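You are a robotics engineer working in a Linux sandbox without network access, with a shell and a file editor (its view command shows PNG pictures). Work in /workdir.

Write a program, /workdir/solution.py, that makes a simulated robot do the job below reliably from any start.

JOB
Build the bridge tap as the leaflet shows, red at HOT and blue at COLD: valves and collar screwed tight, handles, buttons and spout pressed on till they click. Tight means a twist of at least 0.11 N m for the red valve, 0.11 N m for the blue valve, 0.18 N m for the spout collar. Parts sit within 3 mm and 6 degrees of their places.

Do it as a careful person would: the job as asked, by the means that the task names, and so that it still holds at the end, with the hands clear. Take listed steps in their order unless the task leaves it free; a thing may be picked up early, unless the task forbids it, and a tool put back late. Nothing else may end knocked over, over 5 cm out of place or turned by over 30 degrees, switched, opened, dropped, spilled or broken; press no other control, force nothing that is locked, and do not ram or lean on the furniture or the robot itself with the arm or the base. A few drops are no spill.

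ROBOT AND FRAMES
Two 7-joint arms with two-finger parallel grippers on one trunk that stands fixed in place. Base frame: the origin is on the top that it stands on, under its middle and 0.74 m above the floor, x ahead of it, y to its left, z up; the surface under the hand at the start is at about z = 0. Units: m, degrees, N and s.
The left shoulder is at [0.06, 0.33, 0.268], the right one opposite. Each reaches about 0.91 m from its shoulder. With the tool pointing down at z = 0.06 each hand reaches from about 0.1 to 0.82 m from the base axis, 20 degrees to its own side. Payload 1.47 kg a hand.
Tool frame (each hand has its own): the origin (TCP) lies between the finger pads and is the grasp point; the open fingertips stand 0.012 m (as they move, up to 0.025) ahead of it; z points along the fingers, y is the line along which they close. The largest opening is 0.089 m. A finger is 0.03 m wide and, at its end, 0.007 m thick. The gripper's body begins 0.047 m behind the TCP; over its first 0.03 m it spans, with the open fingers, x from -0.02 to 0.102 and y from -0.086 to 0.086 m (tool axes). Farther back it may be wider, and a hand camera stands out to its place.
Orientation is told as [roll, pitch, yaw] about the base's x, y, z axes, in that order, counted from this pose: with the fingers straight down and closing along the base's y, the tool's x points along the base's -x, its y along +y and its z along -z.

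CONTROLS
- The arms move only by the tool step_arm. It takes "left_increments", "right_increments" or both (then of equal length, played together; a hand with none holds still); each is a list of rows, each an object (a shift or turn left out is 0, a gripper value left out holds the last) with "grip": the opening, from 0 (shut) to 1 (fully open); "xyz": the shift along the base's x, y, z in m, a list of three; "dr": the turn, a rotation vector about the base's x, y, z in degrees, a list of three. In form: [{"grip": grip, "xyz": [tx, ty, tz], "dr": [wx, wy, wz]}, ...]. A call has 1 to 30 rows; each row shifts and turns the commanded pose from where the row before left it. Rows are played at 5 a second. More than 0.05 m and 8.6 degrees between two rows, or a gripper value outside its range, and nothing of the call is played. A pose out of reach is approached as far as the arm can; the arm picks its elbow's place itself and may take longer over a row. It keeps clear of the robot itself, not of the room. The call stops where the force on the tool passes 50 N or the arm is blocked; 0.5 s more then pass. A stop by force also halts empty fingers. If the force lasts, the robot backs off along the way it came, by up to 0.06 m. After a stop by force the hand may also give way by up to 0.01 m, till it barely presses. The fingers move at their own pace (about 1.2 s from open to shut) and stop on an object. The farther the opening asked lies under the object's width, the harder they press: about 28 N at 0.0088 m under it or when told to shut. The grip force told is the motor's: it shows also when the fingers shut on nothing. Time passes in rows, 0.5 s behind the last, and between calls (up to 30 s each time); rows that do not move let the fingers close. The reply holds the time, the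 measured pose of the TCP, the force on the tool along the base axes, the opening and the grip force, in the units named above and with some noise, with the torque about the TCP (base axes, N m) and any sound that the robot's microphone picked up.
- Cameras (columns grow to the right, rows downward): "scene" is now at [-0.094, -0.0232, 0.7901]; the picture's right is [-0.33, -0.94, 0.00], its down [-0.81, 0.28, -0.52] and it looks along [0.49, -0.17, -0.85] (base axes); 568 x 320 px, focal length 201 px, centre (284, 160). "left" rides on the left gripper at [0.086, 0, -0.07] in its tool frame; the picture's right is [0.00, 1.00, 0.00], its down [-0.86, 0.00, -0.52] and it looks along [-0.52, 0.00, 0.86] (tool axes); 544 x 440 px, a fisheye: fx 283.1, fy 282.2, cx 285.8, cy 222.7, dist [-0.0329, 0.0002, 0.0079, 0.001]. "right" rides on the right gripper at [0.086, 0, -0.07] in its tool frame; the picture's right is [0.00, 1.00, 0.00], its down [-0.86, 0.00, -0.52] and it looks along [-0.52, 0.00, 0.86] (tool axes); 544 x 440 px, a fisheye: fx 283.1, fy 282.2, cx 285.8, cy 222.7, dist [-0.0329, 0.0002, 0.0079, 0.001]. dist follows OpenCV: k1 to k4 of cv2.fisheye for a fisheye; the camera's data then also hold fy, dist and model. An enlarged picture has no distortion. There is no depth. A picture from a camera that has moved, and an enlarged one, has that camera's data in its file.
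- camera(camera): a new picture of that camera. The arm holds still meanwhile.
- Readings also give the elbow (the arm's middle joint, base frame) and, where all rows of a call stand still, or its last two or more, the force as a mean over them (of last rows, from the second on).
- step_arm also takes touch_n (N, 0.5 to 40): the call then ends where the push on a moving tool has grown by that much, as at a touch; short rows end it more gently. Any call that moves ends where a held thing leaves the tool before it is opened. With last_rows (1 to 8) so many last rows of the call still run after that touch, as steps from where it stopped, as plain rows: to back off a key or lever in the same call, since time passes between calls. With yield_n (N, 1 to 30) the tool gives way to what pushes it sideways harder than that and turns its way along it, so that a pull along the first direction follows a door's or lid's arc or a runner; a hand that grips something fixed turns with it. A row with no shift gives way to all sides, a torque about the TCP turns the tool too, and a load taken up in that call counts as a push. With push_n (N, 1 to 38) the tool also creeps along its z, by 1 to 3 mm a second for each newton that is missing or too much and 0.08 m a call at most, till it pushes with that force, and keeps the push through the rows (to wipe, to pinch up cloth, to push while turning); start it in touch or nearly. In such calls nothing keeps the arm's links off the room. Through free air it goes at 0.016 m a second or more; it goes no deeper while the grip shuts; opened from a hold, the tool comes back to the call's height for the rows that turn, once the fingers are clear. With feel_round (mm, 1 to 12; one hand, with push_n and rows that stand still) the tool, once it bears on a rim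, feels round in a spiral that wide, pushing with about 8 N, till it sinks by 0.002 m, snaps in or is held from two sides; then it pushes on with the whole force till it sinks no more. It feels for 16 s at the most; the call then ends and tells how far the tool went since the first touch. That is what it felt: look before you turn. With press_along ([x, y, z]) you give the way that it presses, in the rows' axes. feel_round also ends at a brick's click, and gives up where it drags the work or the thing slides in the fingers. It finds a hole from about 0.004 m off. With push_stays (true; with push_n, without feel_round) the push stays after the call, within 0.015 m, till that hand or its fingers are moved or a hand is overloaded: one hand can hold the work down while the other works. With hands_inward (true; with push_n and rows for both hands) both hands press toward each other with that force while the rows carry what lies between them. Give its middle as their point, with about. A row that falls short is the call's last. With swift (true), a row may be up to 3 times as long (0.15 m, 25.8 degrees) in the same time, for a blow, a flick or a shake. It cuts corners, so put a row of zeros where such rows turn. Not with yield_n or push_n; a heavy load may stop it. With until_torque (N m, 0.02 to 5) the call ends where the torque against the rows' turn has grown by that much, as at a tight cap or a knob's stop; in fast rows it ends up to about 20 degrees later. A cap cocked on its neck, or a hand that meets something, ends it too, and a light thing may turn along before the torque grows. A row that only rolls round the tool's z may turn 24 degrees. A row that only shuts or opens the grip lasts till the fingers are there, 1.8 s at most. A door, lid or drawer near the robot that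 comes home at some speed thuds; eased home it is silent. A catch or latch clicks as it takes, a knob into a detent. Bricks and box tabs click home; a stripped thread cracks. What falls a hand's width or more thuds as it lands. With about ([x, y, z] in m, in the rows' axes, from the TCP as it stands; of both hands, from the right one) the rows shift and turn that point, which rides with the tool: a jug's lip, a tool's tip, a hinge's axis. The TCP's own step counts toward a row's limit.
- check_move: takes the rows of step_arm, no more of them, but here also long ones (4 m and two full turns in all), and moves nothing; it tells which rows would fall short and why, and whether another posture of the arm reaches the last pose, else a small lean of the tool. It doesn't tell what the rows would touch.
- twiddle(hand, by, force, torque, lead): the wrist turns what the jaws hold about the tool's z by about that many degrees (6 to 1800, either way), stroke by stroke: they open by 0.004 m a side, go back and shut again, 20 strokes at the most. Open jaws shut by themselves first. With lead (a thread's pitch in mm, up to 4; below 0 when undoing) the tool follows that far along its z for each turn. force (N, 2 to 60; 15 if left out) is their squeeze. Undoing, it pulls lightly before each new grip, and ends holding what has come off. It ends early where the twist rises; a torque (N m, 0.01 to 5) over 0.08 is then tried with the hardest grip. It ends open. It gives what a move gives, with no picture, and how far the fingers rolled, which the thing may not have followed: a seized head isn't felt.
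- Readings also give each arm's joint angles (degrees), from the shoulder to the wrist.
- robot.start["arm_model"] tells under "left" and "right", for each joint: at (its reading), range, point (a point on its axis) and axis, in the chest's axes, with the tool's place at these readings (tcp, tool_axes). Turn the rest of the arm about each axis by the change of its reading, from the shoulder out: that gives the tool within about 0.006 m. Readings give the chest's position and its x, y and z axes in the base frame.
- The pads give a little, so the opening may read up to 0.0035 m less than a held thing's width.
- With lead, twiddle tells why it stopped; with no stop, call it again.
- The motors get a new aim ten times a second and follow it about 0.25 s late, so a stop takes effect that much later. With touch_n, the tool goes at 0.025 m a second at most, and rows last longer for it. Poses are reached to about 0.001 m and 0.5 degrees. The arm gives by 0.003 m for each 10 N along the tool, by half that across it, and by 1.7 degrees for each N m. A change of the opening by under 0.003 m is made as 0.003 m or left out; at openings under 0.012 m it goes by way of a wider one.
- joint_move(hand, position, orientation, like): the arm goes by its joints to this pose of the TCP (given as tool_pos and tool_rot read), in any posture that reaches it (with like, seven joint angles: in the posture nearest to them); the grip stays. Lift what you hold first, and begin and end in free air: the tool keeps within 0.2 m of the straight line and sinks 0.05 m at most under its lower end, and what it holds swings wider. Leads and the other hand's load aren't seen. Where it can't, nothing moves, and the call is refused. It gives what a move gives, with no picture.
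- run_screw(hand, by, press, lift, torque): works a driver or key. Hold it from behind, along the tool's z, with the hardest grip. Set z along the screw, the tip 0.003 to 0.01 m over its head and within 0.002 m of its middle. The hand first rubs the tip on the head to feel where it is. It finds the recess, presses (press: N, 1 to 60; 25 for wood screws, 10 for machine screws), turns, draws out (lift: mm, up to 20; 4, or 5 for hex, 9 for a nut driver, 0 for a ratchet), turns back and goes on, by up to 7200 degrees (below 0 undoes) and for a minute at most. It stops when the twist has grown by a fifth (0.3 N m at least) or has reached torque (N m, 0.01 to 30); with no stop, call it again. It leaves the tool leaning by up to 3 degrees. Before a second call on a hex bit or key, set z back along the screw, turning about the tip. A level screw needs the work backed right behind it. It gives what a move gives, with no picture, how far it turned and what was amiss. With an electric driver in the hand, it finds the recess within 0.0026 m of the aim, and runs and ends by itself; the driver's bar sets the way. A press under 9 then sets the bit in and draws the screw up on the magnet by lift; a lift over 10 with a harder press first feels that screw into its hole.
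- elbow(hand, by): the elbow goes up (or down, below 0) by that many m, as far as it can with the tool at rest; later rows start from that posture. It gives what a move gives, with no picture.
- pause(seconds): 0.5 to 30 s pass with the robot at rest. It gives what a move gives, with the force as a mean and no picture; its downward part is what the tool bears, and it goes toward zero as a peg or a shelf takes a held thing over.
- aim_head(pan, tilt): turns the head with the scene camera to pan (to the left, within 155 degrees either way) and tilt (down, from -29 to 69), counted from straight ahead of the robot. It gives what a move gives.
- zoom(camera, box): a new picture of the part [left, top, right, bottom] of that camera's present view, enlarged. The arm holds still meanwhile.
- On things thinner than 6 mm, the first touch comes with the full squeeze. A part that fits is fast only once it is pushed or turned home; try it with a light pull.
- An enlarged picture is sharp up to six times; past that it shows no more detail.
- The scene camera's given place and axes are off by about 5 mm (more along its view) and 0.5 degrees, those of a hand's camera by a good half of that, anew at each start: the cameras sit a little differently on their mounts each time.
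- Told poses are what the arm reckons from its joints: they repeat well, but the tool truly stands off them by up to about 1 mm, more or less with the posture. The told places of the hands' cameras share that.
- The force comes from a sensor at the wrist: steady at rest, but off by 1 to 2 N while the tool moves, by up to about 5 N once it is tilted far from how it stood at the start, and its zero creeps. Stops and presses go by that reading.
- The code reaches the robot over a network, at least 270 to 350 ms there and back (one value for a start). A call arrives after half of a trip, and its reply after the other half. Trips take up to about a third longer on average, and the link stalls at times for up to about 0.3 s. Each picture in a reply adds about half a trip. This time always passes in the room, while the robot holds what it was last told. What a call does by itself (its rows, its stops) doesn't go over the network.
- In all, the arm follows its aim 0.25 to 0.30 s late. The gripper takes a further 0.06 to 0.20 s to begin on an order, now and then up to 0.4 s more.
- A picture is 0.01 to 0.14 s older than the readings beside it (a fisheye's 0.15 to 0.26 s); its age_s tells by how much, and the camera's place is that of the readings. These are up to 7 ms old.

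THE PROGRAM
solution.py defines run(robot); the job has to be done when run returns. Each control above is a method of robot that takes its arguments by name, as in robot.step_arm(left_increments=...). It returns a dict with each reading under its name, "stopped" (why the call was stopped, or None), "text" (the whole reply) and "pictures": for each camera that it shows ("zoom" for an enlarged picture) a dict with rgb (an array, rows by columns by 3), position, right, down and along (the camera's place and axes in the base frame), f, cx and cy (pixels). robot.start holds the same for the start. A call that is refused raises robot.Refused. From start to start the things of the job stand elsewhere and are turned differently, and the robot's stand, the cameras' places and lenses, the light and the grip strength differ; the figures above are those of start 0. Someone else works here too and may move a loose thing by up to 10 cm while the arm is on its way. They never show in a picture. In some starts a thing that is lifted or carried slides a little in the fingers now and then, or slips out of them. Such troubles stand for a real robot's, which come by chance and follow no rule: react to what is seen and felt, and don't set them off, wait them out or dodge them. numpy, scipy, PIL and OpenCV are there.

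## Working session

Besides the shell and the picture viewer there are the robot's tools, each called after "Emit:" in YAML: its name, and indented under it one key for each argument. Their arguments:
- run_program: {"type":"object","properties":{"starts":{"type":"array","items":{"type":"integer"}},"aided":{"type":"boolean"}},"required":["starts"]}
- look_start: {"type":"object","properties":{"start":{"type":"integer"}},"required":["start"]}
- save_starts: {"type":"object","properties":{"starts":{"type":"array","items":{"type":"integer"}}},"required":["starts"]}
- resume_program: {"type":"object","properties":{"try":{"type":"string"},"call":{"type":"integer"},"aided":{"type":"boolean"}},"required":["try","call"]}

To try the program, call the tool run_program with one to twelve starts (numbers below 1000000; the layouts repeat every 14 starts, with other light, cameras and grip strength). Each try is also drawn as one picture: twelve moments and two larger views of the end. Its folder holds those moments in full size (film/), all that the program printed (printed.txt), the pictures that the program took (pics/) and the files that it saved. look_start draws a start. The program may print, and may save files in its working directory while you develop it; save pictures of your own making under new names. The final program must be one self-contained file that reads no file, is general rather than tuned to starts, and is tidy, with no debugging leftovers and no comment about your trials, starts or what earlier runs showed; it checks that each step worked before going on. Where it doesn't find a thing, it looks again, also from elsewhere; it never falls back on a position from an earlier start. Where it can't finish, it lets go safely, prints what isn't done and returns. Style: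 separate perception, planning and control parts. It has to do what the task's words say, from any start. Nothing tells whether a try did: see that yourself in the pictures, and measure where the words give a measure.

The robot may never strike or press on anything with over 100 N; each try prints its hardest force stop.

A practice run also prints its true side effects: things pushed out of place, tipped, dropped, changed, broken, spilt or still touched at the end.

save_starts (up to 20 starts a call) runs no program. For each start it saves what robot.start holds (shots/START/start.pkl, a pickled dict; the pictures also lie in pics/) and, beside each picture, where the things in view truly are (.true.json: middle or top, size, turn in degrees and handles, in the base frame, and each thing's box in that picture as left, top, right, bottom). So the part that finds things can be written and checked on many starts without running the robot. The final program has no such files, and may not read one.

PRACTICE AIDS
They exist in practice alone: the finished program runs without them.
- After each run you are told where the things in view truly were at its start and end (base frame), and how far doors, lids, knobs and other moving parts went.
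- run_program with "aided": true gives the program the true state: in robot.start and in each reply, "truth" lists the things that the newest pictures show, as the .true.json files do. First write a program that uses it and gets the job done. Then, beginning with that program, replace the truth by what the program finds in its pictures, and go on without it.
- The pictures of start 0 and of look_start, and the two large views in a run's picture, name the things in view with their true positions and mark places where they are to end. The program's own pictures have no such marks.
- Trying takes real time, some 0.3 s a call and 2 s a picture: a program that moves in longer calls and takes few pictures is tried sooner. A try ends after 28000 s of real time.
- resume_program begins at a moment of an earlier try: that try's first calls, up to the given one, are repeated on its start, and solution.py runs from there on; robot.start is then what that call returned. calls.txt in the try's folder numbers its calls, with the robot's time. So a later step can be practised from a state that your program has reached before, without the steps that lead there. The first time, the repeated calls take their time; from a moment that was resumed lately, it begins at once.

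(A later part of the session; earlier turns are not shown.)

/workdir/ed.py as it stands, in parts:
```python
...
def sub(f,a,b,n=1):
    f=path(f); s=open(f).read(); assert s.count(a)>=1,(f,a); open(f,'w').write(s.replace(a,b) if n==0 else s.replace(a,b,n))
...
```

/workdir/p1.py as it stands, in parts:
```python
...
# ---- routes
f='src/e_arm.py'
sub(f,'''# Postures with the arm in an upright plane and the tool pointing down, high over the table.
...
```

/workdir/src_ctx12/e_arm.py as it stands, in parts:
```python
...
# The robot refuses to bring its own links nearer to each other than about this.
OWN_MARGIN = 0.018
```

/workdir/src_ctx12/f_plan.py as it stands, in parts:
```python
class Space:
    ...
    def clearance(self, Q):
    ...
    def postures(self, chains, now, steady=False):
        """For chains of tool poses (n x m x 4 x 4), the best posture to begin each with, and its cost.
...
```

Emit:
run_program:
  starts: [70,71,72,73,74,75,76,77,78,79,80,81]
  aided: false

```text
start 70: the program ran to its end; ended at 2270 s after 975 calls; force stops 0; side effects: none; picture: runs/038_start70/film.png
truly, at the start (base frame, m): valve shroud middle [0.413, -0.673, 0.016], turned -138.0 degrees; valve shroud middle [0.315, -0.503, 0.016], turned 49.0 degrees; nylon bush middle [0.271, -0.341, 0.013], turned -16.0 degrees; red valve middle [0.173, -0.208, 0.012], turned -105.0 degrees; cross handle middle [0.067, -0.176, 0.011], turned -37.0 degrees; red index button middle [0.294, -0.117, 0.008], turned -53.0 degrees; blue valve middle [0.138, -0.073, 0.012], turned -141.0 degrees; cross handle middle [0.125, 0.043, 0.011], turned -45.0 degrees; blue index button middle [0.303, -0.062, 0.008], turned 56.0 degrees; spout collar middle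 [0.413, -0.165, 0.013], turned -97.0 degrees; swan neck spout middle [0.719, -0.425, 0.092], turned 45.0 degrees; leaflet middle [0.534, -0.062, 0.133], turned -47.0 degrees; valve block middle [0.141, -0.141, 0.01], turned -45.0 degrees; spout block middle [0.703, -0.41, 0.02], turned 45.0 degrees
truly, at the end (base frame, m): valve shroud middle [0.276, -0.233, 0.131], turned -113.0 degrees; valve shroud middle [0.403, -0.36, 0.131], turned 72.0 degrees; nylon bush middle [0.34, -0.297, 0.127], turned 167.0 degrees; red valve middle [0.276, -0.233, 0.128], turned 39.0 degrees; cross handle middle [0.276, -0.233, 0.161], turned 45.0 degrees; red index button middle [0.276, -0.233, 0.175], turned -67.0 degrees; blue valve middle [0.403, -0.361, 0.128], turned -175.0 degrees; cross handle middle [0.403, -0.361, 0.161], turned -135.0 degrees; blue index button middle [0.403, -0.361, 0.175], turned 0.0 degrees; spout collar middle [0.339, -0.297, 0.133], turned -133.0 degrees; swan neck spout middle [0.305, -0.332, 0.199], turned -45.0 degrees
Setback with the red valve at HOT: the red valve did not come between the fingers as it should.
Setback with the red valve at HOT: the red valve could not be picked up.
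The tap is built.

start 71: the program ran to its end; ended at 1671 s after 720 calls; force stops 0; side effects: none; picture: runs/038_start71/film.png
truly, at the start (base frame, m): valve shroud middle [0.108, -0.185, 0.016], turned 39.0 degrees; valve shroud middle [0.371, -0.097, 0.016], turned 42.0 degrees; nylon bush middle [0.535, -0.325, 0.013], turned 41.0 degrees; red valve middle [0.113, 0.092, 0.012], turned -107.0 degrees; cross handle middle [0.226, 0.371, 0.011], turned -83.0 degrees; red index button middle [0.299, 0.042, 0.008], turned -1.0 degrees; blue valve middle [0.115, 0.192, 0.012], turned -179.0 degrees; cross handle middle [0.379, 0.111, 0.011], turned 74.0 degrees; blue index button middle [0.291, 0.095, 0.008], turned -177.0 degrees; spout collar middle [0.305, -0.199, 0.013], turned 147.0 degrees; swan neck spout middle [0.219, -0.471, 0.092], turned -35.0 degrees; leaflet middle [0.573, 0.011, 0.133], turned -81.0 degrees; valve block middle [0.2, 0.2, 0.01], turned -90.0 degrees; spout block middle [0.231, -0.453, 0.02], turned -35.0 degrees
truly, at the end (base frame, m): valve shroud middle [0.23, -0.14, 0.131], turned 59.0 degrees; valve shroud middle [0.23, 0.041, 0.131], turned 62.0 degrees; nylon bush middle [0.23, -0.05, 0.127], turned 100.0 degrees; red valve middle [0.23, 0.04, 0.128], turned -121.0 degrees; cross handle middle [0.23, -0.14, 0.161], turned -1.0 degrees; red index button middle [0.23, 0.04, 0.175], turned -15.0 degrees; blue valve middle [0.23, -0.14, 0.128], turned 26.0 degrees; cross handle middle [0.23, 0.04, 0.161], turned 90.0 degrees; blue index button middle [0.23, -0.14, 0.175], turned -150.0 degrees; spout collar middle [0.23, -0.05, 0.132], turned 129.0 degrees; swan neck spout middle [0.181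, -0.052, 0.199], turned -88.0 degrees; spout block middle [0.231, -0.453, 0.02], turned -35.0 degrees
The tap is built.

start 72: the program ran to its end; ended at 1645 s after 905 calls; force stops 0; side effects: none; picture: runs/038_start72/film.png
truly, at the start (base frame, m): valve shroud middle [0.189, -0.573, 0.016], turned 59.0 degrees; valve shroud middle [0.388, -0.446, 0.016], turned 158.0 degrees; nylon bush middle [0.188, -0.452, 0.013], turned 63.0 degrees; red valve middle [0.12, 0.01, 0.012], turned -49.0 degrees; cross handle middle [0.203, 0.194, 0.011], turned 30.0 degrees; red index button middle [0.396, -0.056, 0.008], turned 78.0 degrees; blue valve middle [0.18, 0.077, 0.012], turned 78.0 degrees; cross handle middle [0.382, 0.032, 0.011], turned 180.0 degrees; blue index button middle [0.28, -0.018, 0.008], turned -91.0 degrees; spout collar middle [0.307, -0.354, 0.013], turned -40.0 degrees; swan neck spout middle [0.32, -0.667, 0.092], turned 29.0 degrees; spout block middle [0.309, -0.648, 0.02], turned 29.0 degrees; valve block middle [0.202, 0.006, 0.01], turned -100.0 degrees; leaflet middle [0.57, -0.151, 0.133], turned -92.0 degrees
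truly, at the end (base frame, m): valve shroud middle [0.23, -0.339, 0.131], turned 158.0 degrees; valve shroud middle [0.229, -0.16, 0.131], turned 139.0 degrees; nylon bush middle [0.23, -0.25, 0.127], turned -34.0 degrees; red valve middle [0.23, -0.16, 0.128], turned -38.0 degrees; cross handle middle [0.23, -0.16, 0.161], turned 0.0 degrees; red index button middle [0.23, -0.16, 0.175], turned 64.0 degrees; blue valve middle [0.23, -0.34, 0.128], turned -60.0 degrees; cross handle middle [0.23, -0.34, 0.161], turned 0.0 degrees; blue index button middle [0.23, -0.34, 0.175], turned -82.0 degrees; spout collar middle [0.23, -0.25, 0.133], turned -14.0 degrees; swan neck spout middle [0.181, -0.251, 0.199], turned -89.0 degrees; leaflet middle [0.57, -0.151, 0.133], turned -92.0 degrees
Setback with the valve shroud at HOT: the valve shroud at HOT does not sit right.
Setback with the blue index button at COLD: the blue index button cannot be set down as it is held.
The tap is built.

start 73: the program ran to its end; ended at 2177 s after 1010 calls; force stops 0; side effects: none; picture: runs/038_start73/film.png
truly, at the start (base frame, m): valve shroud middle [0.39, -0.142, 0.016], turned -138.0 degrees; valve shroud middle [0.599, -0.341, 0.016], turned 57.0 degrees; nylon bush middle [0.421, -0.445, 0.013], turned -55.0 degrees; red valve middle [0.223, -0.179, 0.012], turned 111.0 degrees; cross handle middle [0.028, -0.208, 0.011], turned 84.0 degrees; red index button middle [0.314, -0.072, 0.008], turned -61.0 degrees; blue valve middle [0.141, -0.056, 0.012], turned 37.0 degrees; cross handle middle [0.171, 0.032, 0.011], turned 55.0 degrees; blue index button middle [0.213, -0.066, 0.008], turned 149.0 degrees; spout collar middle [0.52, -0.412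, 0.013], turned -120.0 degrees; swan neck spout middle [0.618, -0.562, 0.092], turned 23.0 degrees; leaflet middle [0.575, -0.031, 0.133], turned -28.0 degrees; valve block middle [0.133, -0.108, 0.01], turned -32.0 degrees; spout block middle [0.609, -0.542, 0.02], turned 23.0 degrees
truly, at the end (base frame, m): valve shroud middle [0.403, -0.361, 0.131], turned -20.0 degrees; valve shroud middle [0.275, -0.234, 0.131], turned 2.0 degrees; nylon bush middle [0.339, -0.297, 0.127], turned -30.0 degrees; red valve middle [0.276, -0.233, 0.128], turned 6.0 degrees; cross handle middle [0.276, -0.233, 0.161], turned -45.0 degrees; red index button middle [0.276, -0.233, 0.175], turned -78.0 degrees; blue valve middle [0.403, -0.361, 0.128], turned 140.0 degrees; cross handle middle [0.403, -0.361, 0.161], turned -45.0 degrees; blue index button middle [0.403, -0.361, 0.175], turned 94.0 degrees; spout collar middle [0.339, -0.297, 0.133], turned -98.0 degrees; swan neck spout middle [0.304, -0.331, 0.199], turned -46.0 degrees
Setback with the blue valve at COLD: the blue valve did not come between the fingers as it should.
Setback with the valve shroud at HOT: the valve shroud slipped out of the fingers.
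Setback with the cross handle at COLD: the cross handle slipped out of the fingers.
Setback with the spout collar: the spout collar slipped out of the fingers.
The tap is built.

start 74: the program ran to its end; ended at 1787 s after 772 calls; force stops 0; side effects: none; picture: runs/038_start74/film.png
truly, at the start (base frame, m): valve shroud middle [0.159, -0.151, 0.016], turned 4.0 degrees; valve shroud middle [0.178, -0.378, 0.016], turned -108.0 degrees; nylon bush middle [0.147, -0.098, 0.013], turned -77.0 degrees; red valve middle [0.12, 0.174, 0.012], turned -142.0 degrees; cross handle middle [0.191, 0.393, 0.011], turned -107.0 degrees; red index button middle [0.309, 0.017, 0.008], turned -170.0 degrees; blue valve middle [0.264, 0.226, 0.012], turned -2.0 degrees; cross handle middle [0.282, 0.297, 0.011], turned -61.0 degrees; blue index button middle [0.305, 0.136, 0.008], turned -6.0 degrees; spout collar middle [0.298, -0.271, 0.013], turned -148.0 degrees; swan neck spout middle [0.362, -0.427, 0.092], turned -27.0 degrees; leaflet middle [0.54, -0.07, 0.133], turned -87.0 degrees; valve block middle [0.2, 0.2, 0.01], turned -90.0 degrees; spout block middle [0.371, -0.408, 0.02], turned -27.0 degrees
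truly, at the end (base frame, m): valve shroud middle [0.23, -0.139, 0.131], turned -16.0 degrees; valve shroud middle [0.23, 0.04, 0.131], turned -128.0 degrees; nylon bush middle [0.231, -0.05, 0.127], turned -58.0 degrees; red valve middle [0.23, 0.04, 0.128], turned -40.0 degrees; cross handle middle [0.23, -0.14, 0.161], turned -180.0 degrees; red index button middle [0.23, 0.04, 0.175], turned 169.0 degrees; blue valve middle [0.23, -0.14, 0.128], turned -40.0 degrees; cross handle middle [0.23, 0.04, 0.161], turned -89.0 degrees; blue index button middle [0.23, -0.14, 0.175], turned -25.0 degrees; spout collar middle [0.23, -0.05, 0.132], turned -124.0 degrees; swan neck spout middle [0.181, -0.051, 0.199], turned -89.0 degrees
The tap is built.

start 75: the program ran to its end; ended at 1625 s after 939 calls; force stops 0; side effects: none; picture: runs/038_start75/film.png
truly, at the start (base frame, m): valve shroud middle [0.005, -0.539, 0.016], turned -163.0 degrees; valve shroud middle [0.056, -0.176, 0.016], turned 7.0 degrees; nylon bush middle [0.389, -0.366, 0.013], turned 46.0 degrees; red valve middle [0.212, 0.037, 0.041], turned -95.0 degrees; cross handle middle [0.095, 0.207, 0.011], turned 19.0 degrees; red index button middle [0.28, 0.078, 0.008], turned -87.0 degrees; blue valve middle [0.127, 0.092, 0.012], turned 116.0 degrees; cross handle middle [0.457, 0.144, 0.011], turned 69.0 degrees; blue index button middle [0.406, 0.072, 0.008], turned -68.0 degrees; spout collar middle [0.292, -0.344, 0.013], turned -136.0 degrees; swan neck spout middle [0.262, -0.579, 0.092], turned -21.0 degrees; leaflet middle [0.547, -0.243, 0.133], turned -93.0 degrees; spout block middle [0.269, -0.558, 0.02], turned -21.0 degrees; valve block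 middle [0.214, 0.065, 0.01], turned -95.0 degrees
truly, at the end (base frame, m): valve shroud middle [0.231, -0.06, 0.131], turned 97.0 degrees; valve shroud middle [0.23, -0.239, 0.131], turned -34.0 degrees; nylon bush middle [0.23, -0.15, 0.127], turned -13.0 degrees; red valve middle [0.23, -0.06, 0.128], turned -100.0 degrees; cross handle middle [0.23, -0.24, 0.161], turned 180.0 degrees; red index button middle [0.23, -0.06, 0.175], turned -108.0 degrees; blue valve middle [0.23, -0.24, 0.128], turned -46.0 degrees; cross handle middle [0.23, -0.06, 0.161], turned 0.0 degrees; blue index button middle [0.23, -0.24, 0.175], turned -83.0 degrees; spout collar middle [0.23, -0.15, 0.133], turned -72.0 degrees; swan neck spout middle [0.181, -0.15, 0.199], turned -90.0 degrees; spout block middle [0.269, -0.558, 0.02], turned -20.0 degrees
Setback with the cross handle at COLD: the cross handle at COLD did not go in.
The tap is built.

start 76: the program did not end by itself; ended at 63 s after 41 calls; force stops 0; side effects: none; picture: runs/038_start76/film.png
truly, at the start (base frame, m): valve shroud middle [0.207, -0.257, 0.016], turned -38.0 degrees; valve shroud middle [0.351, -0.069, 0.016], turned 45.0 degrees; nylon bush middle [0.253, -0.468, 0.013], turned 16.0 degrees; red valve middle [0.08, 0.135, 0.012], turned 32.0 degrees; cross handle middle [0.209, 0.378, 0.011], turned 112.0 degrees; red index button middle [0.322, 0.192, 0.008], turned 164.0 degrees; blue valve middle [0.053, 0.221, 0.012], turned -68.0 degrees; cross handle middle [0.35, 0.389, 0.011], turned 128.0 degrees; blue index button middle [0.353, 0.233, 0.008], turned -3.0 degrees; spout collar middle [0.323, -0.227, 0.013], turned 165.0 degrees; swan neck spout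 middle [0.384, -0.395, 0.092], turned 37.0 degrees; leaflet middle [0.502, 0.052, 0.133], turned -87.0 degrees; spout block middle [0.371, -0.377, 0.02], turned 37.0 degrees
truly, at the end (base frame, m): valve shroud middle [0.207, -0.257, 0.016], turned -38.0 degrees; valve shroud middle [0.351, -0.069, 0.016], turned 45.0 degrees; nylon bush middle [0.253, -0.468, 0.013], turned 16.0 degrees; red valve middle [0.08, 0.135, 0.012], turned 32.0 degrees; cross handle middle [0.209, 0.378, 0.011], turned 112.0 degrees; red index button middle [0.322, 0.192, 0.008], turned 164.0 degrees; blue valve middle [0.053, 0.221, 0.012], turned -68.0 degrees; cross handle middle [0.35, 0.389, 0.011], turned 128.0 degrees; blue index button middle [0.353, 0.233, 0.008], turned -3.0 degrees; spout collar middle [0.323, -0.227, 0.013], turned 165.0 degrees; swan neck spout middle [0.384, -0.395, 0.092], turned 37.0 degrees; spout block middle [0.371, -0.377, 0.02], turned 37.0 degrees

start 77: the program ran to its end; ended at 1790 s after 803 calls; force stops 0; side effects: none; picture: runs/038_start77/film.png
truly, at the start (base frame, m): valve shroud middle [0.128, -0.615, 0.016], turned 63.0 degrees; valve shroud middle [0.086, -0.458, 0.016], turned 165.0 degrees; nylon bush middle [0.381, -0.43, 0.013], turned -54.0 degrees; red valve middle [0.128, -0.072, 0.012], turned -173.0 degrees; cross handle middle [0.171, 0.145, 0.011], turned 37.0 degrees; red index button middle [0.275, -0.01, 0.008], turned 16.0 degrees; blue valve middle [0.146, -0.001, 0.012], turned -18.0 degrees; cross handle middle [0.278, 0.1, 0.011], turned -9.0 degrees; blue index button middle [0.313, -0.022, 0.008], turned 179.0 degrees; spout collar middle [0.292, -0.445, 0.013], turned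 -168.0 degrees; swan neck spout middle [0.371, -0.635, 0.092], turned -3.0 degrees; leaflet middle [0.487, -0.167, 0.133], turned -84.0 degrees; valve block middle [0.2, 0.0, 0.01], turned -90.0 degrees
truly, at the end (base frame, m): valve shroud middle [0.23, -0.16, 0.131], turned 163.0 degrees; valve shroud middle [0.23, -0.341, 0.131], turned -95.0 degrees; nylon bush middle [0.23, -0.25, 0.127], turned -113.0 degrees; red valve middle [0.23, -0.16, 0.128], turned -16.0 degrees; cross handle middle [0.23, -0.16, 0.161], turned 0.0 degrees; red index button middle [0.23, -0.16, 0.175], turned -101.0 degrees; blue valve middle [0.23, -0.34, 0.128], turned -40.0 degrees; cross handle middle [0.23, -0.34, 0.161], turned 90.0 degrees; blue index button middle [0.23, -0.34, 0.175], turned 41.0 degrees; spout collar middle [0.23, -0.25, 0.133], turned -149.0 degrees; swan neck spout middle [0.181, -0.25, 0.199], turned -90.0 degrees; leaflet middle [0.487, -0.167, 0.133], turned -84.0 degrees
Setback with the spout collar: the right hand fell short.
The tap is built.

start 78: the program ran to its end; ended at 1340 s after 761 calls; force stops 0; side effects: none; picture: runs/038_start78/film.png
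truly, at the start (base frame, m): valve shroud middle [0.469, -0.286, 0.016], turned 77.0 degrees; valve shroud middle [0.563, -0.299, 0.016], turned -111.0 degrees; nylon bush middle [0.367, -0.61, 0.013], turned 139.0 degrees; red valve middle [0.186, -0.214, 0.012], turned 123.0 degrees; cross handle middle [0.013, -0.197, 0.011], turned -112.0 degrees; red index button middle [0.308, -0.02, 0.008], turned 40.0 degrees; blue valve middle [0.087, -0.152, 0.041], turned -36.0 degrees; cross handle middle [0.137, 0.053, 0.011], turned 90.0 degrees; blue index button middle [0.116, -0.069, 0.008], turned 69.0 degrees; spout collar middle [0.444, -0.483, 0.013], turned -122.0 degrees; swan neck spout middle [0.732, -0.44, 0.092], turned 83.0 degrees; leaflet middle [0.549, -0.021, 0.133], turned -59.0 degrees; spout block middle [0.71, -0.437, 0.02], turned 83.0 degrees; valve block middle [0.11, -0.168, 0.01], turned -36.0 degrees
truly, at the end (base frame, m): valve shroud middle [0.275, -0.234, 0.131], turned 62.0 degrees; valve shroud middle [0.404, -0.36, 0.131], turned -86.0 degrees; nylon bush middle [0.339, -0.297, 0.127], turned -155.0 degrees; red valve middle [0.276, -0.233, 0.128], turned -37.0 degrees; cross handle middle [0.403, -0.361, 0.161], turned -45.0 degrees; red index button middle [0.276, -0.233, 0.175], turned 26.0 degrees; blue valve middle [0.403, -0.361, 0.128], turned -143.0 degrees; cross handle middle [0.276, -0.233, 0.161], turned 45.0 degrees; blue index button middle [0.403, -0.361, 0.175], turned -26.0 degrees; spout collar middle [0.339, -0.297, 0.133], turned -143.0 degrees; swan neck spout middle [0.305, -0.332, 0.199], turned -45.0 degrees
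The tap is built.

start 79: the program ran to its end; ended at 1592 s after 825 calls; force stops 0; side effects: none; picture: runs/038_start79/film.png
truly, at the start (base frame, m): valve shroud middle [0.421, -0.497, 0.016], turned 9.0 degrees; valve shroud middle [0.09, -0.718, 0.016], turned 24.0 degrees; nylon bush middle [0.117, -0.629, 0.013], turned 83.0 degrees; red valve middle [0.161, -0.067, 0.014], turned -154.0 degrees; cross handle middle [0.221, 0.141, 0.011], turned -136.0 degrees; red index button middle [0.32, -0.152, 0.008], turned -61.0 degrees; blue valve middle [0.218, 0.003, 0.012], turned 15.0 degrees; cross handle middle [0.371, 0.081, 0.011], turned 64.0 degrees; blue index button middle [0.313, -0.004, 0.008], turned -74.0 degrees; spout collar middle [0.183, -0.48, 0.013], turned 55.0 degrees; swan neck spout middle [0.359, -0.621, 0.092], turned -34.0 degrees; valve block middle [0.18, -0.017, 0.01], turned -66.0 degrees; leaflet middle [0.57, -0.216, 0.133], turned -109.0 degrees
truly, at the end (base frame, m): valve shroud middle [0.23, -0.161, 0.131], turned -14.0 degrees; valve shroud middle [0.23, -0.339, 0.131], turned 84.0 degrees; nylon bush middle [0.23, -0.25, 0.127], turned 145.0 degrees; red valve middle [0.23, -0.16, 0.128], turned 160.0 degrees; cross handle middle [0.23, -0.16, 0.161], turned -90.0 degrees; red index button middle [0.23, -0.16, 0.175], turned -81.0 degrees; blue valve middle [0.23, -0.34, 0.128], turned 120.0 degrees; cross handle middle [0.23, -0.34, 0.161], turned -180.0 degrees; blue index button middle [0.23, -0.34, 0.175], turned 106.0 degrees; spout collar middle [0.23, -0.25, 0.132], turned 33.0 degrees; swan neck spout middle [0.181, -0.25, 0.199], turned -90.0 degrees; leaflet middle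 [0.57, -0.216, 0.133], turned -109.0 degrees
Setback with the blue valve at COLD: the blue valve slipped out of the fingers.
The tap is built.

start 80: the program ran to its end; ended at 1746 s after 740 calls; force stops 0; side effects: none; picture: runs/038_start80/film.png
truly, at the start (base frame, m): valve shroud middle [0.161, -0.06, 0.016], turned 126.0 degrees; valve shroud middle [0.346, -0.181, 0.016], turned -164.0 degrees; nylon bush middle [0.155, -0.212, 0.013], turned -19.0 degrees; red valve middle [0.141, 0.142, 0.012], turned -26.0 degrees; cross handle middle [0.29, 0.396, 0.011], turned 110.0 degrees; red index button middle [0.141, 0.004, 0.008], turned 96.0 degrees; blue valve middle [0.275, 0.291, 0.012], turned 28.0 degrees; cross handle middle [0.407, 0.347, 0.011], turned 66.0 degrees; blue index button middle [0.354, 0.252, 0.008], turned -123.0 degrees; spout collar middle [0.199, -0.324, 0.013], turned -38.0 degrees; swan neck spout middle [0.356, -0.465, 0.092], turned 14.0 degrees; valve block middle [0.259, 0.223, 0.01], turned -67.0 degrees; leaflet middle [0.556, -0.026, 0.133], turned -101.0 degrees
truly, at the end (base frame, m): valve shroud middle [0.229, -0.139, 0.131], turned 66.0 degrees; valve shroud middle [0.231, 0.041, 0.131], turned -144.0 degrees; nylon bush middle [0.231, -0.049, 0.127], turned -120.0 degrees; red valve middle [0.23, 0.04, 0.128], turned -140.0 degrees; cross handle middle [0.23, 0.04, 0.161], turned 0.0 degrees; red index button middle [0.23, 0.04, 0.175], turned 116.0 degrees; blue valve middle [0.23, -0.14, 0.128], turned -59.0 degrees; cross handle middle [0.23, -0.14, 0.161], turned 0.0 degrees; blue index button middle [0.23, -0.14, 0.175], turned 179.0 degrees; spout collar middle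 [0.23, -0.05, 0.132], turned -103.0 degrees; swan neck spout middle [0.178, -0.051, 0.198], turned -89.0 degrees; spout block middle [0.35, -0.444, 0.02], turned 15.0 degrees
The tap is built.

start 81: the program ran to its end; ended at 1561 s after 839 calls; force stops 0; side effects: none; picture: runs/038_start81/film.png
truly, at the start (base frame, m): valve shroud middle [0.308, -0.295, 0.016], turned -93.0 degrees; valve shroud middle [0.089, -0.664, 0.016], turned 180.0 degrees; nylon bush middle [0.181, -0.491, 0.013], turned 1.0 degrees; red valve middle [0.105, -0.072, 0.012], turned -35.0 degrees; cross handle middle [0.172, 0.173, 0.011], turned 58.0 degrees; red index button middle [0.305, -0.091, 0.008], turned 160.0 degrees; blue valve middle [0.118, -0.014, 0.012], turned -149.0 degrees; cross handle middle [0.376, 0.07, 0.011], turned -27.0 degrees; blue index button middle [0.241, -0.096, 0.008], turned 171.0 degrees; spout collar middle [0.297, -0.407, 0.013], turned 65.0 degrees; swan neck spout middle [0.259, -0.687, 0.092], turned 6.0 degrees; leaflet middle [0.466, -0.224, 0.133], turned -84.0 degrees; valve block middle [0.2, 0.0, 0.01], turned -90.0 degrees; spout block middle [0.256, -0.665, 0.02], turned 6.0 degrees
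truly, at the end (base frame, m): valve shroud middle [0.23, -0.34, 0.131], turned 5.0 degrees; valve shroud middle [0.23, -0.161, 0.131], turned -36.0 degrees; nylon bush middle [0.23, -0.25, 0.127], turned 107.0 degrees; red valve middle [0.23, -0.16, 0.128], turned -33.0 degrees; cross handle middle [0.23, -0.34, 0.161], turned 180.0 degrees; red index button middle [0.23, -0.16, 0.175], turned -180.0 degrees; blue valve middle [0.23, -0.34, 0.128], turned -40.0 degrees; cross handle middle [0.23, -0.16, 0.161], turned -90.0 degrees; blue index button middle [0.23, -0.34, 0.175], turned 94.0 degrees; spout collar middle [0.23, -0.25, 0.132], turned 125.0 degrees; swan neck spout middle [0.181, -0.249, 0.199], turned -91.0 degrees; leaflet middle [0.466, -0.224, 0.133], turned -84.0 degrees
The tap is built.
```

```bash
cd /workdir; ls runs/038_start76; cat runs/038_start76/printed.txt; cat runs/038_start76/out.txt; tail -n 4 runs/038_start76/calls.txt; echo; grep -A40 "===== swan" runs/038_start80/out.txt | cut -c1-170; grep -h END runs/038_start*/out.txt; free -m
```

```text
calls.txt
film
film.png
moves.txt
out.txt
pics
printed.txt
solution.py
  30.2 mount [-0.0 0.5 2.7][0.0 -0.0 0.1] 0.97
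  58.8 mount [2.8 -0.9 4.5][-0.1 -0.0 0.1] 0.86
  58.8 labels 1
  58.8 fixtures ('[228.5 -49.9]', np.float64(-0.1), np.int64(1)) [502.5 50.4]
38 60.9 s zoom
39 61.4 s zoom
40 61.9 s zoom
41 62.4 s zoom

1620.1 ===== swan neck spout call 691 [623, 142]
1639.0  view 94 0.6s spout 1.62 | missing 
1639.0  plan [357.4 -465.3 92.2] tilt 1 right direct cost 1.4 gap 34.0 lean 14/15 8.4s
1665.5  view 95 0.6s spout 1.73 | missing 
1665.5  again [-1.3 1.8 0.1][1.0 0.3 0.1]
1678.0   held 96 [0.1 0.2 -0.7][-0.2 0.0 0.1] 0.89
1678.0  picked gap 0.0221 27.7
1688.7   held 97 [0.4 -0.2 -0.5][0.0 0.0 0.1] 0.92
1688.7   align 97 [-1.9 -1.7] -> [229.6 -51.9] yaw 0.11 rise -2.3 share 0.46
1692.0   held 98 [0.2 0.0 -0.2][-0.0 0.2 0.0] 0.87
1692.0   align 98 [0.0 0.0] -> [229.6 -51.9] yaw 0.11 rise 0.0 share 0.37
1692.0   align 99 [1.0 1.4] -> [230.6 -50.5] yaw 0.13 rise -0.5 share 0.62
1708.2  lower r steps 4 foot [231.0 -49.7 117.2] off [-0.3 -0.8 0.7] F [2.1 1.6 8.2]
1722.3    heard snap F [-2.9, -3.5, 28.8]
1724.0  pressed from z [214.0] by [-0.4 -0.1 -1.3]
1726.1    heard pop F [-0.1, -0.4, 0.2]
1733.9   align 100 [0.1 -0.1] -> [230.7 -50.6] yaw 0.14 rise -0.3 share 0.62
1733.9   on_seat 100 [-0.0 0.0 -2.7][0.3 -2.0 3.8] 0.60 0.11
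1746.2 END troubles 0 MB [623, 143] cpu 156
2270.0 END troubles 2 MB [623, 293] cpu 271
1671.2 END troubles 0 MB [623, 293] cpu 166
1645.0 END troubles 2 MB [787, 278] cpu 249
2177.3 END troubles 4 MB [623, 292] cpu 200
1786.6 END troubles 0 MB [623, 276] cpu 170
1624.4 END troubles 1 MB [622, 294] cpu 209
1789.8 END troubles 1 MB [787, 278] cpu 195
1339.8 END troubles 0 MB [623, 294] cpu 157
1592.0 END troubles 1 MB [788, 278] cpu 216
1746.2 END troubles 0 MB [623, 143] cpu 156
1560.5 END troubles 0 MB [800, 291] cpu 231
               total        used        free      shared  buff/cache   available
Mem:            3984         374        3457          13         393        3609
Swap:              0           0           0
```

```bash
cd /workdir && grep -l "heard pop" runs/*/out.txt | tr '\n' ' '; echo; grep -h "heard" runs/0[3]*/out.txt | sed 's/.*heard //;s/ F .*//' | sort | uniq -c; awk '$2>1706 && $2<1734' runs/038_start80/moves.txt | sed "s/'//g;s/, /,/g" | cut -c1-230; for d in runs/*_start{14,8,31}; do if [ -f $d/out.txt ] && ! grep -q END $d/out.txt; then echo "== $d"; tail -n 3 $d/out.txt | cut -c1-200; tail -n 2 $d/calls.txt; fi; done
```

```text
runs/034_start1/out.txt runs/038_start80/out.txt 
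      2 pop
    177 snap
     24 thud
      1 thud, thud
      1 thud, thud, thud
      1 thud, thud, thud, thud
721 1706.5 step r (3,{xyz: [-0.0,0.0001,-0.0022],dr: [0.0,0.0,0.0]})  | [0.2445,-0.05,0.2141] [-0.2,-15.4,-179.9] lag [0.4 0.3 2.1][0.1 0.1 -0.0] F [-1.0,0.6,3.7] M [-0.01,0.07,0.01] 0.0221 27.8 [ 49. -17.   0. 136.  12.  72.  44.
722 1708.2 step r (3,{xyz: [-0.0002,0.0001,-0.001],dr: [0.0,0.0,0.0]})  | [0.2447,-0.0496,0.214] [0.0,-15.5,-179.9] lag [0.8 0.6 2.9][-0.1 0.2 0.0] F [-2.1,-1.4,6.3] M [-0.11,0.13,0.04] 0.0221 27.4 [ 49. -17.   0. 136.  12.  72.  
723 1710.0 step r (3,{xyz: [-0.0003,-0.0002,-0.003],dr: [0.0,0.0,0.0]})  | [0.2445,-0.0496,0.214] [-0.1,-15.5,-179.9] lag [0.9 0.8 5.9][-0.0 0.2 -0.0] F [-1.6,-1.6,9.8] M [-0.14,0.15,0.04] 0.0221 27.5 [ 49. -17.   0. 136.  12.  72
724 1711.9 step r (3,{xyz: [-0.0001,-0.0003,-0.0015],dr: [0.0,0.0,0.0]})  | [0.2446,-0.0495,0.214] [0.0,-15.6,-179.9] lag [1.1 1.2 7.4][-0.1 0.3 0.0] F [-2.3,-2.7,14.0] M [-0.2,0.25,0.05] 0.0221 27.9 [ 49. -17.   0. 136.  12.  72.
725 1713.7 step r (3,{xyz: [-0.0003,-0.0005,-0.0015],dr: [0.0,0.0,0.0]})  | [0.2447,-0.0497,0.2139] [-0.2,-15.6,-179.9] lag [1.4 1.4 8.8][0.1 0.3 -0.0] F [-2.7,-1.9,15.7] M [-0.15,0.28,0.04] 0.0221 28.4 [ 49. -17.   0. 136.  12.  
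726 1715.5 step r (3,{xyz: [-0.0004,-0.0002,-0.0015],dr: [0.0,0.0,0.0]})  | [0.2447,-0.0496,0.2138] [-0.2,-15.7,-179.8] lag [1.8 1.8 10.2][0.1 0.4 0.1] F [-3.6,-2.6,19.7] M [-0.2,0.4,0.05] 0.0221 28.0 [ 49. -17.   0. 136.  12.  72
727 1717.1 step r (3,{xyz: [-0.0005,-0.0004,-0.0015],dr: [0.0,0.0,0.0]})  | [0.2445,-0.0495,0.2138] [-0.2,-15.6,-179.9] lag [2.1 2.3 11.7][0.1 0.3 -0.0] F [-2.9,-3.3,21.6] M [-0.25,0.38,0.07] 0.0221 28.2 [ 49. -17.   0. 136.  12. 
728 1718.8 step r (3,{xyz: [-0.0003,-0.0005,-0.0015],dr: [0.0,0.0,0.0]})  | [0.2446,-0.0496,0.2138] [-0.4,-15.7,-179.8] lag [2.5 2.7 13.2][0.2 0.4 0.0] F [-3.3,-3.2,25.2] M [-0.21,0.45,0.06] 0.0221 28.2 [ 49. -17.   0. 136.  13.  
729 1720.5 step r (3,{xyz: [-0.0004,-0.0005,-0.0015],dr: [0.0,0.0,0.0]})  | [0.2447,-0.05,0.2137] [-0.6,-15.7,-179.8] lag [3.0 2.8 14.6][0.4 0.4 -0.0] F [-3.3,-1.8,26.6] M [-0.14,0.52,0.04] 0.0221 28.4 [ 49. -17.   0. 136.  13.  7
730 1722.3 step r (3,{xyz: [-0.0005,-0.0001,-0.0015],dr: [0.0,0.0,0.0]})  | [0.2443,-0.0497,0.2128] [-0.3,-15.6,-179.8] lag [3.1 3.2 15.2][0.1 0.3 0.0] F [-2.9,-3.5,28.8] M [-0.29,0.49,0.06] 0.0221 27.9 [ 49. -17.   0. 136.  13.  
731 1724.0 step r (3,{xyz: [0.0031,0.0032,0.0152],dr: [0.0,0.0,0.0]})  | [0.2443,-0.0497,0.2127] [-0.2,-15.5,-179.9] lag [0.0 0.0 -0.1][0.1 0.2 -0.0] F [-0.5,0.0,0.1] M [0.14,-0.01,0.0] 0.0221 27.7 [ 48. -17.   0. 136.  12.  72.  
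732 1726.1 step r (2,{grip: 0.2489})  | [0.2443,-0.0498,0.2126] [-0.1,-15.5,-179.9] lag [0.0 -0.1 -0.2][-0.0 0.2 -0.0] F [-0.1,-0.4,0.2] M [-0.03,0.0,0.02] 0.0224 0.4 [ 48. -17.   0. 136.  12.  72.  44.] pop 
733 1727.6 step r (2,{grip: 0.2827})  | [0.2443,-0.0498,0.2125] [-0.1,-15.4,-179.9] lag [0.0 -0.1 -0.3][-0.0 0.1 -0.0] F [-0.1,-0.1,0.2] M [0.0,0.0,0.01] 0.0252 0.0 [ 48. -17.   0. 136.  12.  72.  44.]  
734 1729.6 step r (2,{grip: 0.3829})  | [0.2443,-0.0498,0.2125] [-0.1,-15.4,-179.9] lag [0.0 -0.1 -0.3][-0.0 0.1 -0.0] F [-0.1,0.0,0.2] M [-0.01,0.0,0.01] 0.0343 0.1 [ 48. -17.   0. 136.  12.  72.  44.]  
735 1731.7 step r (5,{xyz: [0.0007,-0.0,0.005],dr: [-0.0,-0.0,-0.0]}) {touch_n: 7} | [0.2483,-0.0501,0.2379] [-0.1,-15.4,-179.9] lag [0.7 -0.4 0.3][-0.0 0.1 -0.0] F [0.0,0.0,0.0] M [-0.02,0.01,0.0] 0.0343 0.1 [ 48. -18.   0. 133. 
736 1733.9 step r (5,{xyz: [0.0023,-0.0,0.0168],dr: [-0.0,-0.0,-0.0]})  | [0.26,-0.0501,0.3216] [-0.2,-15.4,-180.0] lag [1.0 -0.3 -0.2][0.1 0.1 -0.1] F [0.0,-0.1,-0.1] M [0.0,0.01,0.01] 0.0343 0.1 [ 47. -18.  -0. 119.  11.  90.  4
== runs/025_start14
      right hand would fall short: row 27, 28, 29, 30 (row 27: the arm would meet the robot's body; short by 0.003 m and 0.0 degrees; no clear posture reaches the last pose fro
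right 26 step 6 ok: self70 15.3 self71 16.2 at [  0.   61.8 -56.1] | refused: self70 13.0 self71 14.0 at [  0.   61.8 -56.1] it found no way there; nothing moved
      right hand would fall short: row 7, 8, 9, 10, 11, 12, 13, 14, 15, 16, 17, 18, 19, 20, 21, 22, 23, 24, 25, 26, 27, 28, 29, 30 (row 7: the arm would meet the robot's body; 
1000 1386.5 s joint_move
1001 1387.6 s step_arm
== runs/026_start8
  22.9 mount [-2.3 1.1 -2.8][0.0 -0.0 -0.0] 0.98
  50.5 mount [-1.3 -0.1 -3.3][-0.0 -0.0 0.1] 0.99
  50.5 fixtures None [548.3 -20.8]
44 64.6 s zoom
45 65.1 s zoom
== runs/030_start31
  52.8 mount [2.9 -2.3 -1.5][0.0 -0.0 0.0] 0.79
  52.8 labels 1
  52.8 fixtures ('[341.8 -295.6]', np.float64(45.0), np.int64(1)) [577.4 -29.7]
38 55.9 s zoom
39 56.4 s zoom
```

Emit:
save_starts:
  starts: [76]

```text
shots/76: start.pkl, pics/000_scene.true.json, pics/000_right.true.json, pics/000_left.true.json
```

```bash
cd /workdir && sed -n 1,150p src/c_vision.py; sed -n 1,40p src/f_plan.py
```

```text
# ======================================================================
# PERCEPTION
# ======================================================================

# Each colour as a stretch between two pairs of colour ratios, counted from the table's, and its width.
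HUES = {"table": ((0, 0), (0.1, 0.07), 0.08), "copper": ((0.12, -0.015), (0.72, 0.215), 0.09),
        "wood": ((0.22, 0.11), (0.42, 0.2), 0.065), "brass": ((0.15, 0.13), (0.4, 0.36), 0.12),
        "red": ((0.75, 0), (1.7, 0.13), 0.17), "blue": ((-0.15, -0.24), (-0.8, -0.52), 0.17),
        "white": ((0.02, -0.08), (0.16, 0), 0.08), "paper": ((0.1, -0.04), (0.24, 0.06), 0.075)}


class View:
    """A picture without distortion, with its camera's pose (x right, y down, z along).

    body holds spheres that covered the robot when it was taken, screens the shapes and poses
    of the fingers in front of the camera, and ground the tone that the table has for this camera.
    """

    def __init__(self, picture, camera, body=np.zeros((0, 4)), screens=(), ground=None):
        self.rgb, self.camera, self.body, self.screens = picture["rgb"], camera, body, tuple(screens)
        self.f, self.centre = picture["f"], np.array([picture["cx"], picture["cy"]]) - 0.5
        self.size, self.ground, self.slopes = np.array(self.rgb.shape[1::-1]), ground, {}
        self.mast = [(MAST, np.eye(4))] if len(body) else []

    @property
    def eye(self):
        return self.camera[:3, 3]

    def tones(self):
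        """Brightness and two colour ratios, on a log scale so that shade matters little."""
        log = cv2.GaussianBlur(np.log(self.rgb.astype(np.float32) + 24), (0, 0), 0.8)
        r, g, b = np.moveaxis(log, 2, 0)
        return np.dstack([(r + g + b) / 3 * 0.6, (r - g) * 1.3, (g - b) * 0.7]).astype(np.float32)

    def likeness(self):
        """For each pixel and each of the colours, how much it looks like it: 0 to 1."""
        light, ratios = self.tones[..., 0] - self.ground[0], self.tones[..., 1:] - self.ground[1:]
        maps = {"dark": np.clip(-(light + 0.45) / 0.15, 0, 1)}
        for colour, (start, end, width) in HUES.items():
            off, run = ratios - np.float32(start), np.float32(end) - np.float32(start)
            off -= np.clip(off @ run / (run @ run), 0, 1)[..., None] * run
            maps[colour] = 1 / (1 + ((off[..., 0] ** 2 + off[..., 1] ** 2) / width ** 2) ** 2)
        reach = min(int(0.035 * self.f / self.eye[2]), 120)
        around = cv2.medianBlur(np.uint8(np.clip(light * 100 + 128, 0, 255)), 2 * reach + 1)
        bright = np.clip((light - (around.astype(np.float32) - 128) / 100 - 0.03) / 0.07, 0, 1)
        maps["table"] = np.maximum(maps["table"] * (1 - 0.8 * bright), 0.5 * maps["dark"])
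        for metal in ("copper", "brass"):
            maps[metal] = np.maximum(maps[metal], 0.9 * bright * maps["white"])
        maps["paper"] = np.maximum(maps["paper"], 0.6 * (1 - maps["table"]))
        maps["white"] = np.maximum(maps["white"] * (0.6 + 0.4 * bright) * (1 - maps["dark"]), 0.9 * maps["table"])
        return np.dstack([maps[colour].astype(np.float16) for colour in COLOURS])

    def slope(self, blur):
        """The change of the tones along columns and rows over a distance of so many pixels."""
        blur = float(max(1, round(blur)))
        if blur not in self.slopes:
            soft = cv2.GaussianBlur(self.tones, (0, 0), blur)
            self.slopes[blur] = np.stack([np.float16(a * 2.5 * blur) for a in np.gradient(soft, axis=(1, 0))], 2)
        return self.slopes[blur]

    def blind(self):
        """Where the robot's arms and its mast are in the picture."""
        rays = self.rays(np.stack(np.meshgrid(*(np.arange(1.5, n, 4) for n in self.size)), -1))
        mask = np.uint8([blocked(self.eye, self.eye + 3 * row, self.body + (0, 0, 0, 0.003)) for row in rays])
        mask = cv2.resize(mask, tuple(self.size), interpolation=cv2.INTER_NEAREST)
        return silhouette(self, MAST, np.eye(4), mask) > 0

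    def sees(self, pixels):
        """Which pixels are in the picture and not on the robot."""
        return self.shows(pixels) & ~self.read(self.blind, pixels)

    def commonest_tone(self, pixels):
        tones = self.read(self.tones, pixels[::1 + len(pixels) // 1000])
        alike = cdist(tones * (0.1, 1, 1), tones * (0.1, 1, 1)) < 0.05
        return np.median(tones[alike[alike.sum(1).argmax()]], axis=0)

    def project(self, points):
        p = (np.asarray(points) - self.eye) @ self.camera[:3, :3]
        return self.centre + self.f * p[..., :2] / np.maximum(p[..., 2:], 0.005)

    def rays(self, pixels):
        xy = (np.asarray(pixels, float) - self.centre) / self.f
        return unit(np.concatenate([xy, np.ones_like(xy[..., :1])], -1) @ self.camera[:3, :3].T)

    def shows(self, pixels):
        column, row = pixels[..., 0], pixels[..., 1]
        return (column > 2) & (row > 2) & (column < self.size[0] - 3) & (row < self.size[1] - 3)

    def scale(self, point):
        """Pixels for each metre at this point."""
        return self.f / max((point - self.eye) @ self.camera[:3, 2], 0.02)

    def read(self, image, pixels):
        """The values of an image at the nearest pixels."""
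        whole = np.clip(pixels + 0.5, 0, self.size - 1).astype(int)
        values = image[whole[..., 1], whole[..., 0]]
        return np.float32(values) if image.dtype == np.float16 else values

    def sample(self, image, pixels):
        """The values of an image between pixels."""
        pixels = pixels.astype(np.float32)
        return cv2.remap(image, pixels[..., 0], pixels[..., 1], cv2.INTER_LINEAR,
                         borderMode=cv2.BORDER_REPLICATE)


def blocked(eye, points, spheres):
    """Which points one of the spheres hides from an eye."""
    spheres = spheres[np.linalg.norm(spheres[:, :3] - eye, axis=1) > spheres[:, 3] + 0.012]
    towards, radii, sight = np.float32(spheres[:, :3] - eye), np.float32(spheres[:, 3]), np.float32(points - eye)
    along = np.float32(unit(sight)) @ towards.T
    nearest = np.clip(along, 0, np.linalg.norm(sight, axis=-1, keepdims=True))
    return ((towards ** 2).sum(1) + nearest * (nearest - 2 * along) < radii ** 2).any(-1)


def stitched(views):
    """One view made of several that were taken from one place, with their exposures evened out."""
    first = views[0]
    corners = np.vstack([first.project(view.eye + view.rays([(3, 3), view.size - 4])) for view in views])
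    low = np.sort(corners, 0)[len(corners) // 4 - 1]
    size = tuple((np.sort(corners, 0)[-len(corners) // 4] - low).astype(int))
    whole, filled = np.zeros(size[::-1] + (3,), np.float32), np.zeros(size[::-1], bool)
    for view in views:
        ratio = first.f / view.f
        warp = np.c_[np.eye(2) * ratio, first.centre - low - ratio * view.centre]
        part = cv2.warpAffine(view.rgb.astype(np.float32) + 1, warp, size, borderValue=(np.nan,) * 3)
        here = np.isfinite(part).all(2)
        if (here & filled).any():
            part *= np.median(whole[here & filled] / part[here & filled], axis=0)
        whole[here & ~filled] = part[here & ~filled]
        filled |= here
    cx, cy = first.centre - low + 0.5
    return View({"rgb": whole, "f": first.f, "cx": cx, "cy": cy}, first.camera, first.body, first.screens, first.ground)


def silhouette(view, shape, T, canvas=None, colour=None):
    """Marks the pixels that a shape covers, or its pieces of one colour."""
    canvas = np.zeros(view.rgb.shape[:2], np.uint8) if canvas is None else canvas
    for lump in (apply(T, lump) for lump, its in shape.lumps if colour in (None, its)):
        depth = (lump - view.eye) @ view.camera[:3, 2] - 0.01
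        ahead = depth > 0
        if not ahead.any() or np.linalg.norm(lump.mean(0) - view.eye) < np.ptp(lump, axis=0).min() / 2:
            continue
        share = (depth[ahead, None] / (depth[ahead, None] - depth[~ahead]))[..., None]
        cuts = lump[ahead, None] * (1 - share) + lump[~ahead] * share
        corners = view.project(np.vstack([lump[ahead], cuts.reshape(-1, 3)]))
        cv2.fillConvexPoly(canvas, cv2.convexHull((corners * 8).astype(np.int32)), 1, shift=3)
    return canvas
class Space:
    """The free space of one arm while the other stands still. Clearances are net of safety margins.

    Elbow and hand stay above floor, for as long as it is not known what stands on the table.
    """

    def __init__(self, arm, other, blocks, gap, load=None, floor=-1.0):
        self.arm, self.obstacles, self.other, self.floor = arm, Obstacles(blocks + MAST.blocks), other, floor
        self.gap, self.hand = gap, hand_cover(gap) if load is None else np.vstack([hand_cover(gap), load])
        self.hand_margin = np.where(self.hand[:, 2] > -0.035, 0.001, 0.004)
        self.link = np.r_[arm.link, np.full(len(self.hand), 7)]
        self.cover = np.vstack([arm.cover, np.c_[apply(arm.home, self.hand[:, :3]), self.hand[:, 3]]])
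        self.margin = np.r_[np.full(len(arm.link), 0.01), self.hand_margin]
        self.bulky = (self.cover[:, 3] > 0.009) | (np.arange(len(self.link)) % 4 == 0)

    def hand_clearance(self, tools):
        """The clearance of the gripper alone at these tool poses."""
        fixed, rooms = np.vstack([self.other, self.arm.cover[self.arm.link == 0]]), []
        for batch in np.array_split(tools, 1 + len(tools) // 200):
            spheres = carried(self.hand, batch)
            rooms.append(np.minimum((self.obstacles.clearance(spheres) - self.hand_margin).min(1),
                                    between(spheres[:, self.bulky[len(self.arm.link):]], fixed) - OWN_MARGIN))
        return np.concatenate(rooms)

    def within_reach(self, tools):
        return np.linalg.norm(tools[..., :3, 3] - 0.25 * tools[..., :3, 2] - self.arm.shoulder, axis=-1) < 0.76

    def clearance(self, Q):
        spheres = place_cover(self.arm.frames(Q), self.cover, self.link)
        moving = self.link >= 2
        least = (self.obstacles.clearance(spheres[:, moving]) - self.margin[moving]).min(1)
        least = np.minimum(least, between(spheres[:, moving & self.bulky], self.other) - OWN_MARGIN)
        least = np.minimum(least, (spheres[..., 2] - spheres[..., 3])[:, self.link >= 3].min(1) - self.floor)
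        for outer, inner in ((7, (0, 1, 2, 3, 4)), (6, (0, 1, 2)), (5, (0, 1)), (4, (0,))):
            a, b = spheres[:, (self.link == outer) & self.bulky], spheres[:, np.isin(self.link, inner)]
            least = np.minimum(least, between(a, b) - (OWN_MARGIN if outer >= 6 else 0.005))
        return least

    def narrowest(self, a, b, floor):
        """The least clearance on the joints' straight way between two postures, or one that is under a floor."""
```

```bash
cd /workdir && export OMP_NUM_THREADS=1 OPENBLAS_NUM_THREADS=1 && python3 - <<'E'
from ed import *
sub('f_plan.py','''    def clearance(self, Q):
        spheres = place_cover''','''    def clearance(self, Q):
        """The clearance of the whole arm in these postures."""
        if len(Q) > BATCH:
            return np.concatenate([self.clearance(Q[k:k + BATCH]) for k in range(0, len(Q), BATCH)])
        spheres = place_cover''')
sub('f_plan.py','1 + len(tools) // 200','1 + len(tools) // BATCH')
sub('e_arm.py','''OWN_MARGIN = 0.018
''','''OWN_MARGIN = 0.018
# So many poses are tested at a time, which bounds the memory that it takes.
BATCH = 60
''')
E
cat >> t52.py <<'E'
E
sed -i 's/^print(.start.,mem())/old_slope=S.View.slope\ndef slope(s,b):\n    k=float(max(1,round(b))); new=k not in s.slopes; r=old_slope(s,b)\n    if new: print("   slope",s.size,k,mem())\n    return r\nS.View.slope=slope\nprint("start",mem())/' t52.py; python3 t52.py 038_start76 2>&1 | grep -v "zoom off" | uniq | tail -50; grep -n "slope(\|\.support(" src/*.py | cut -c1-170; sed -n '/^def best_supported/,/^def fit/p' src/c_vision.py
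```

```text
start [406, 94, 94]
find_table 0.6s [545, 113, 101]
plan_berth 0.9s [545, 119, 107]
best_lookout 0.5s [545, 108, 108]
   slope [544 544] 2.0 [545, 130, 130]
   slope [544 544] 3.0 [545, 138, 138]
   slope [544 544] 4.0 [545, 145, 145]
true_mount 1.2s [545, 145, 111]
stitched 0.8s [545, 157, 125]
learn_ground 0.2s [545, 167, 140]
best_lookout 0.7s [545, 143, 143]
   slope [544 544] 2.0 [545, 158, 158]
   slope [544 544] 3.0 [545, 167, 167]
   slope [544 544] 4.0 [551, 174, 174]
true_mount 1.2s [551, 173, 147]
stitched 0.3s [564, 186, 153]
learn_ground 0.2s [571, 193, 163]
   slope [1057 1059] 2.0 [690, 314, 289]
   slope [1057 1059] 2.0 [703, 327, 302]
   slope [1057 1059] 1.0 [723, 346, 308]
   slope [1057 1059] 1.0 [735, 359, 321]
   slope [1057 1059] 7.0 [742, 365, 340]
   slope [1057 1059] 7.0 [755, 378, 353]
find_fixtures 3.8s [755, 378, 315]
learn_ground 0.0s [755, 315, 315]
update 2.0s [755, 315, 315]
learn_ground 0.0s [755, 314, 283]
update 1.6s [755, 283, 283]
src/c_vision.py:55:    def slope(self, blur):
src/c_vision.py:196:        slope = self.view.read(self.view.slope(blur * self.scale), pixels)
src/c_vision.py:219:    sums = [sum(trace.support(batch, blur).sum(1) for trace in traces) for batch in batches]
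src/d_zfind.py:220:                  trace.support(thing.place, 0.0006).mean(),
src/d_zworld.py:35:        return trace.support(T, 0.0004).mean() + 0.3 * share - unlikely if len(trace) else 0.0, share, T
src/d_zworld.py:41:            support = trace.support(motions @ T, 0.0006).mean(1) - np.linalg.norm(slides * (6, 6, 0.1), axis=1)
src/d_zworld.py:194:            sharp = sum(trace.support(T, 0.0002).sum() for trace in traces) / count
src/d_zworld.py:223:            support += list(trace.support(place, 0.0006)) if len(trace) else []
src/d_zworld.py:241:                support = trace.support(poses, 0.0006).mean(1)
src/d_zworld.py:249:        return Thing(seat.kind, raised(T, -rise)), float(trace.support(T, 0.0006).mean()) if len(trace) else 0.0
def best_supported(traces, poses, blur, penalties=0.0):
    """The one of many poses at which the traces lie best on edges."""
    batches = np.array_split(np.asarray(poses), 1 + len(poses) // 500)
    sums = [sum(trace.support(batch, blur).sum(1) for trace in traces) for batch in batches]
    return poses[(np.concatenate(sums) - penalties).argmax()]


def fit(traces, place, count, reaches):
```

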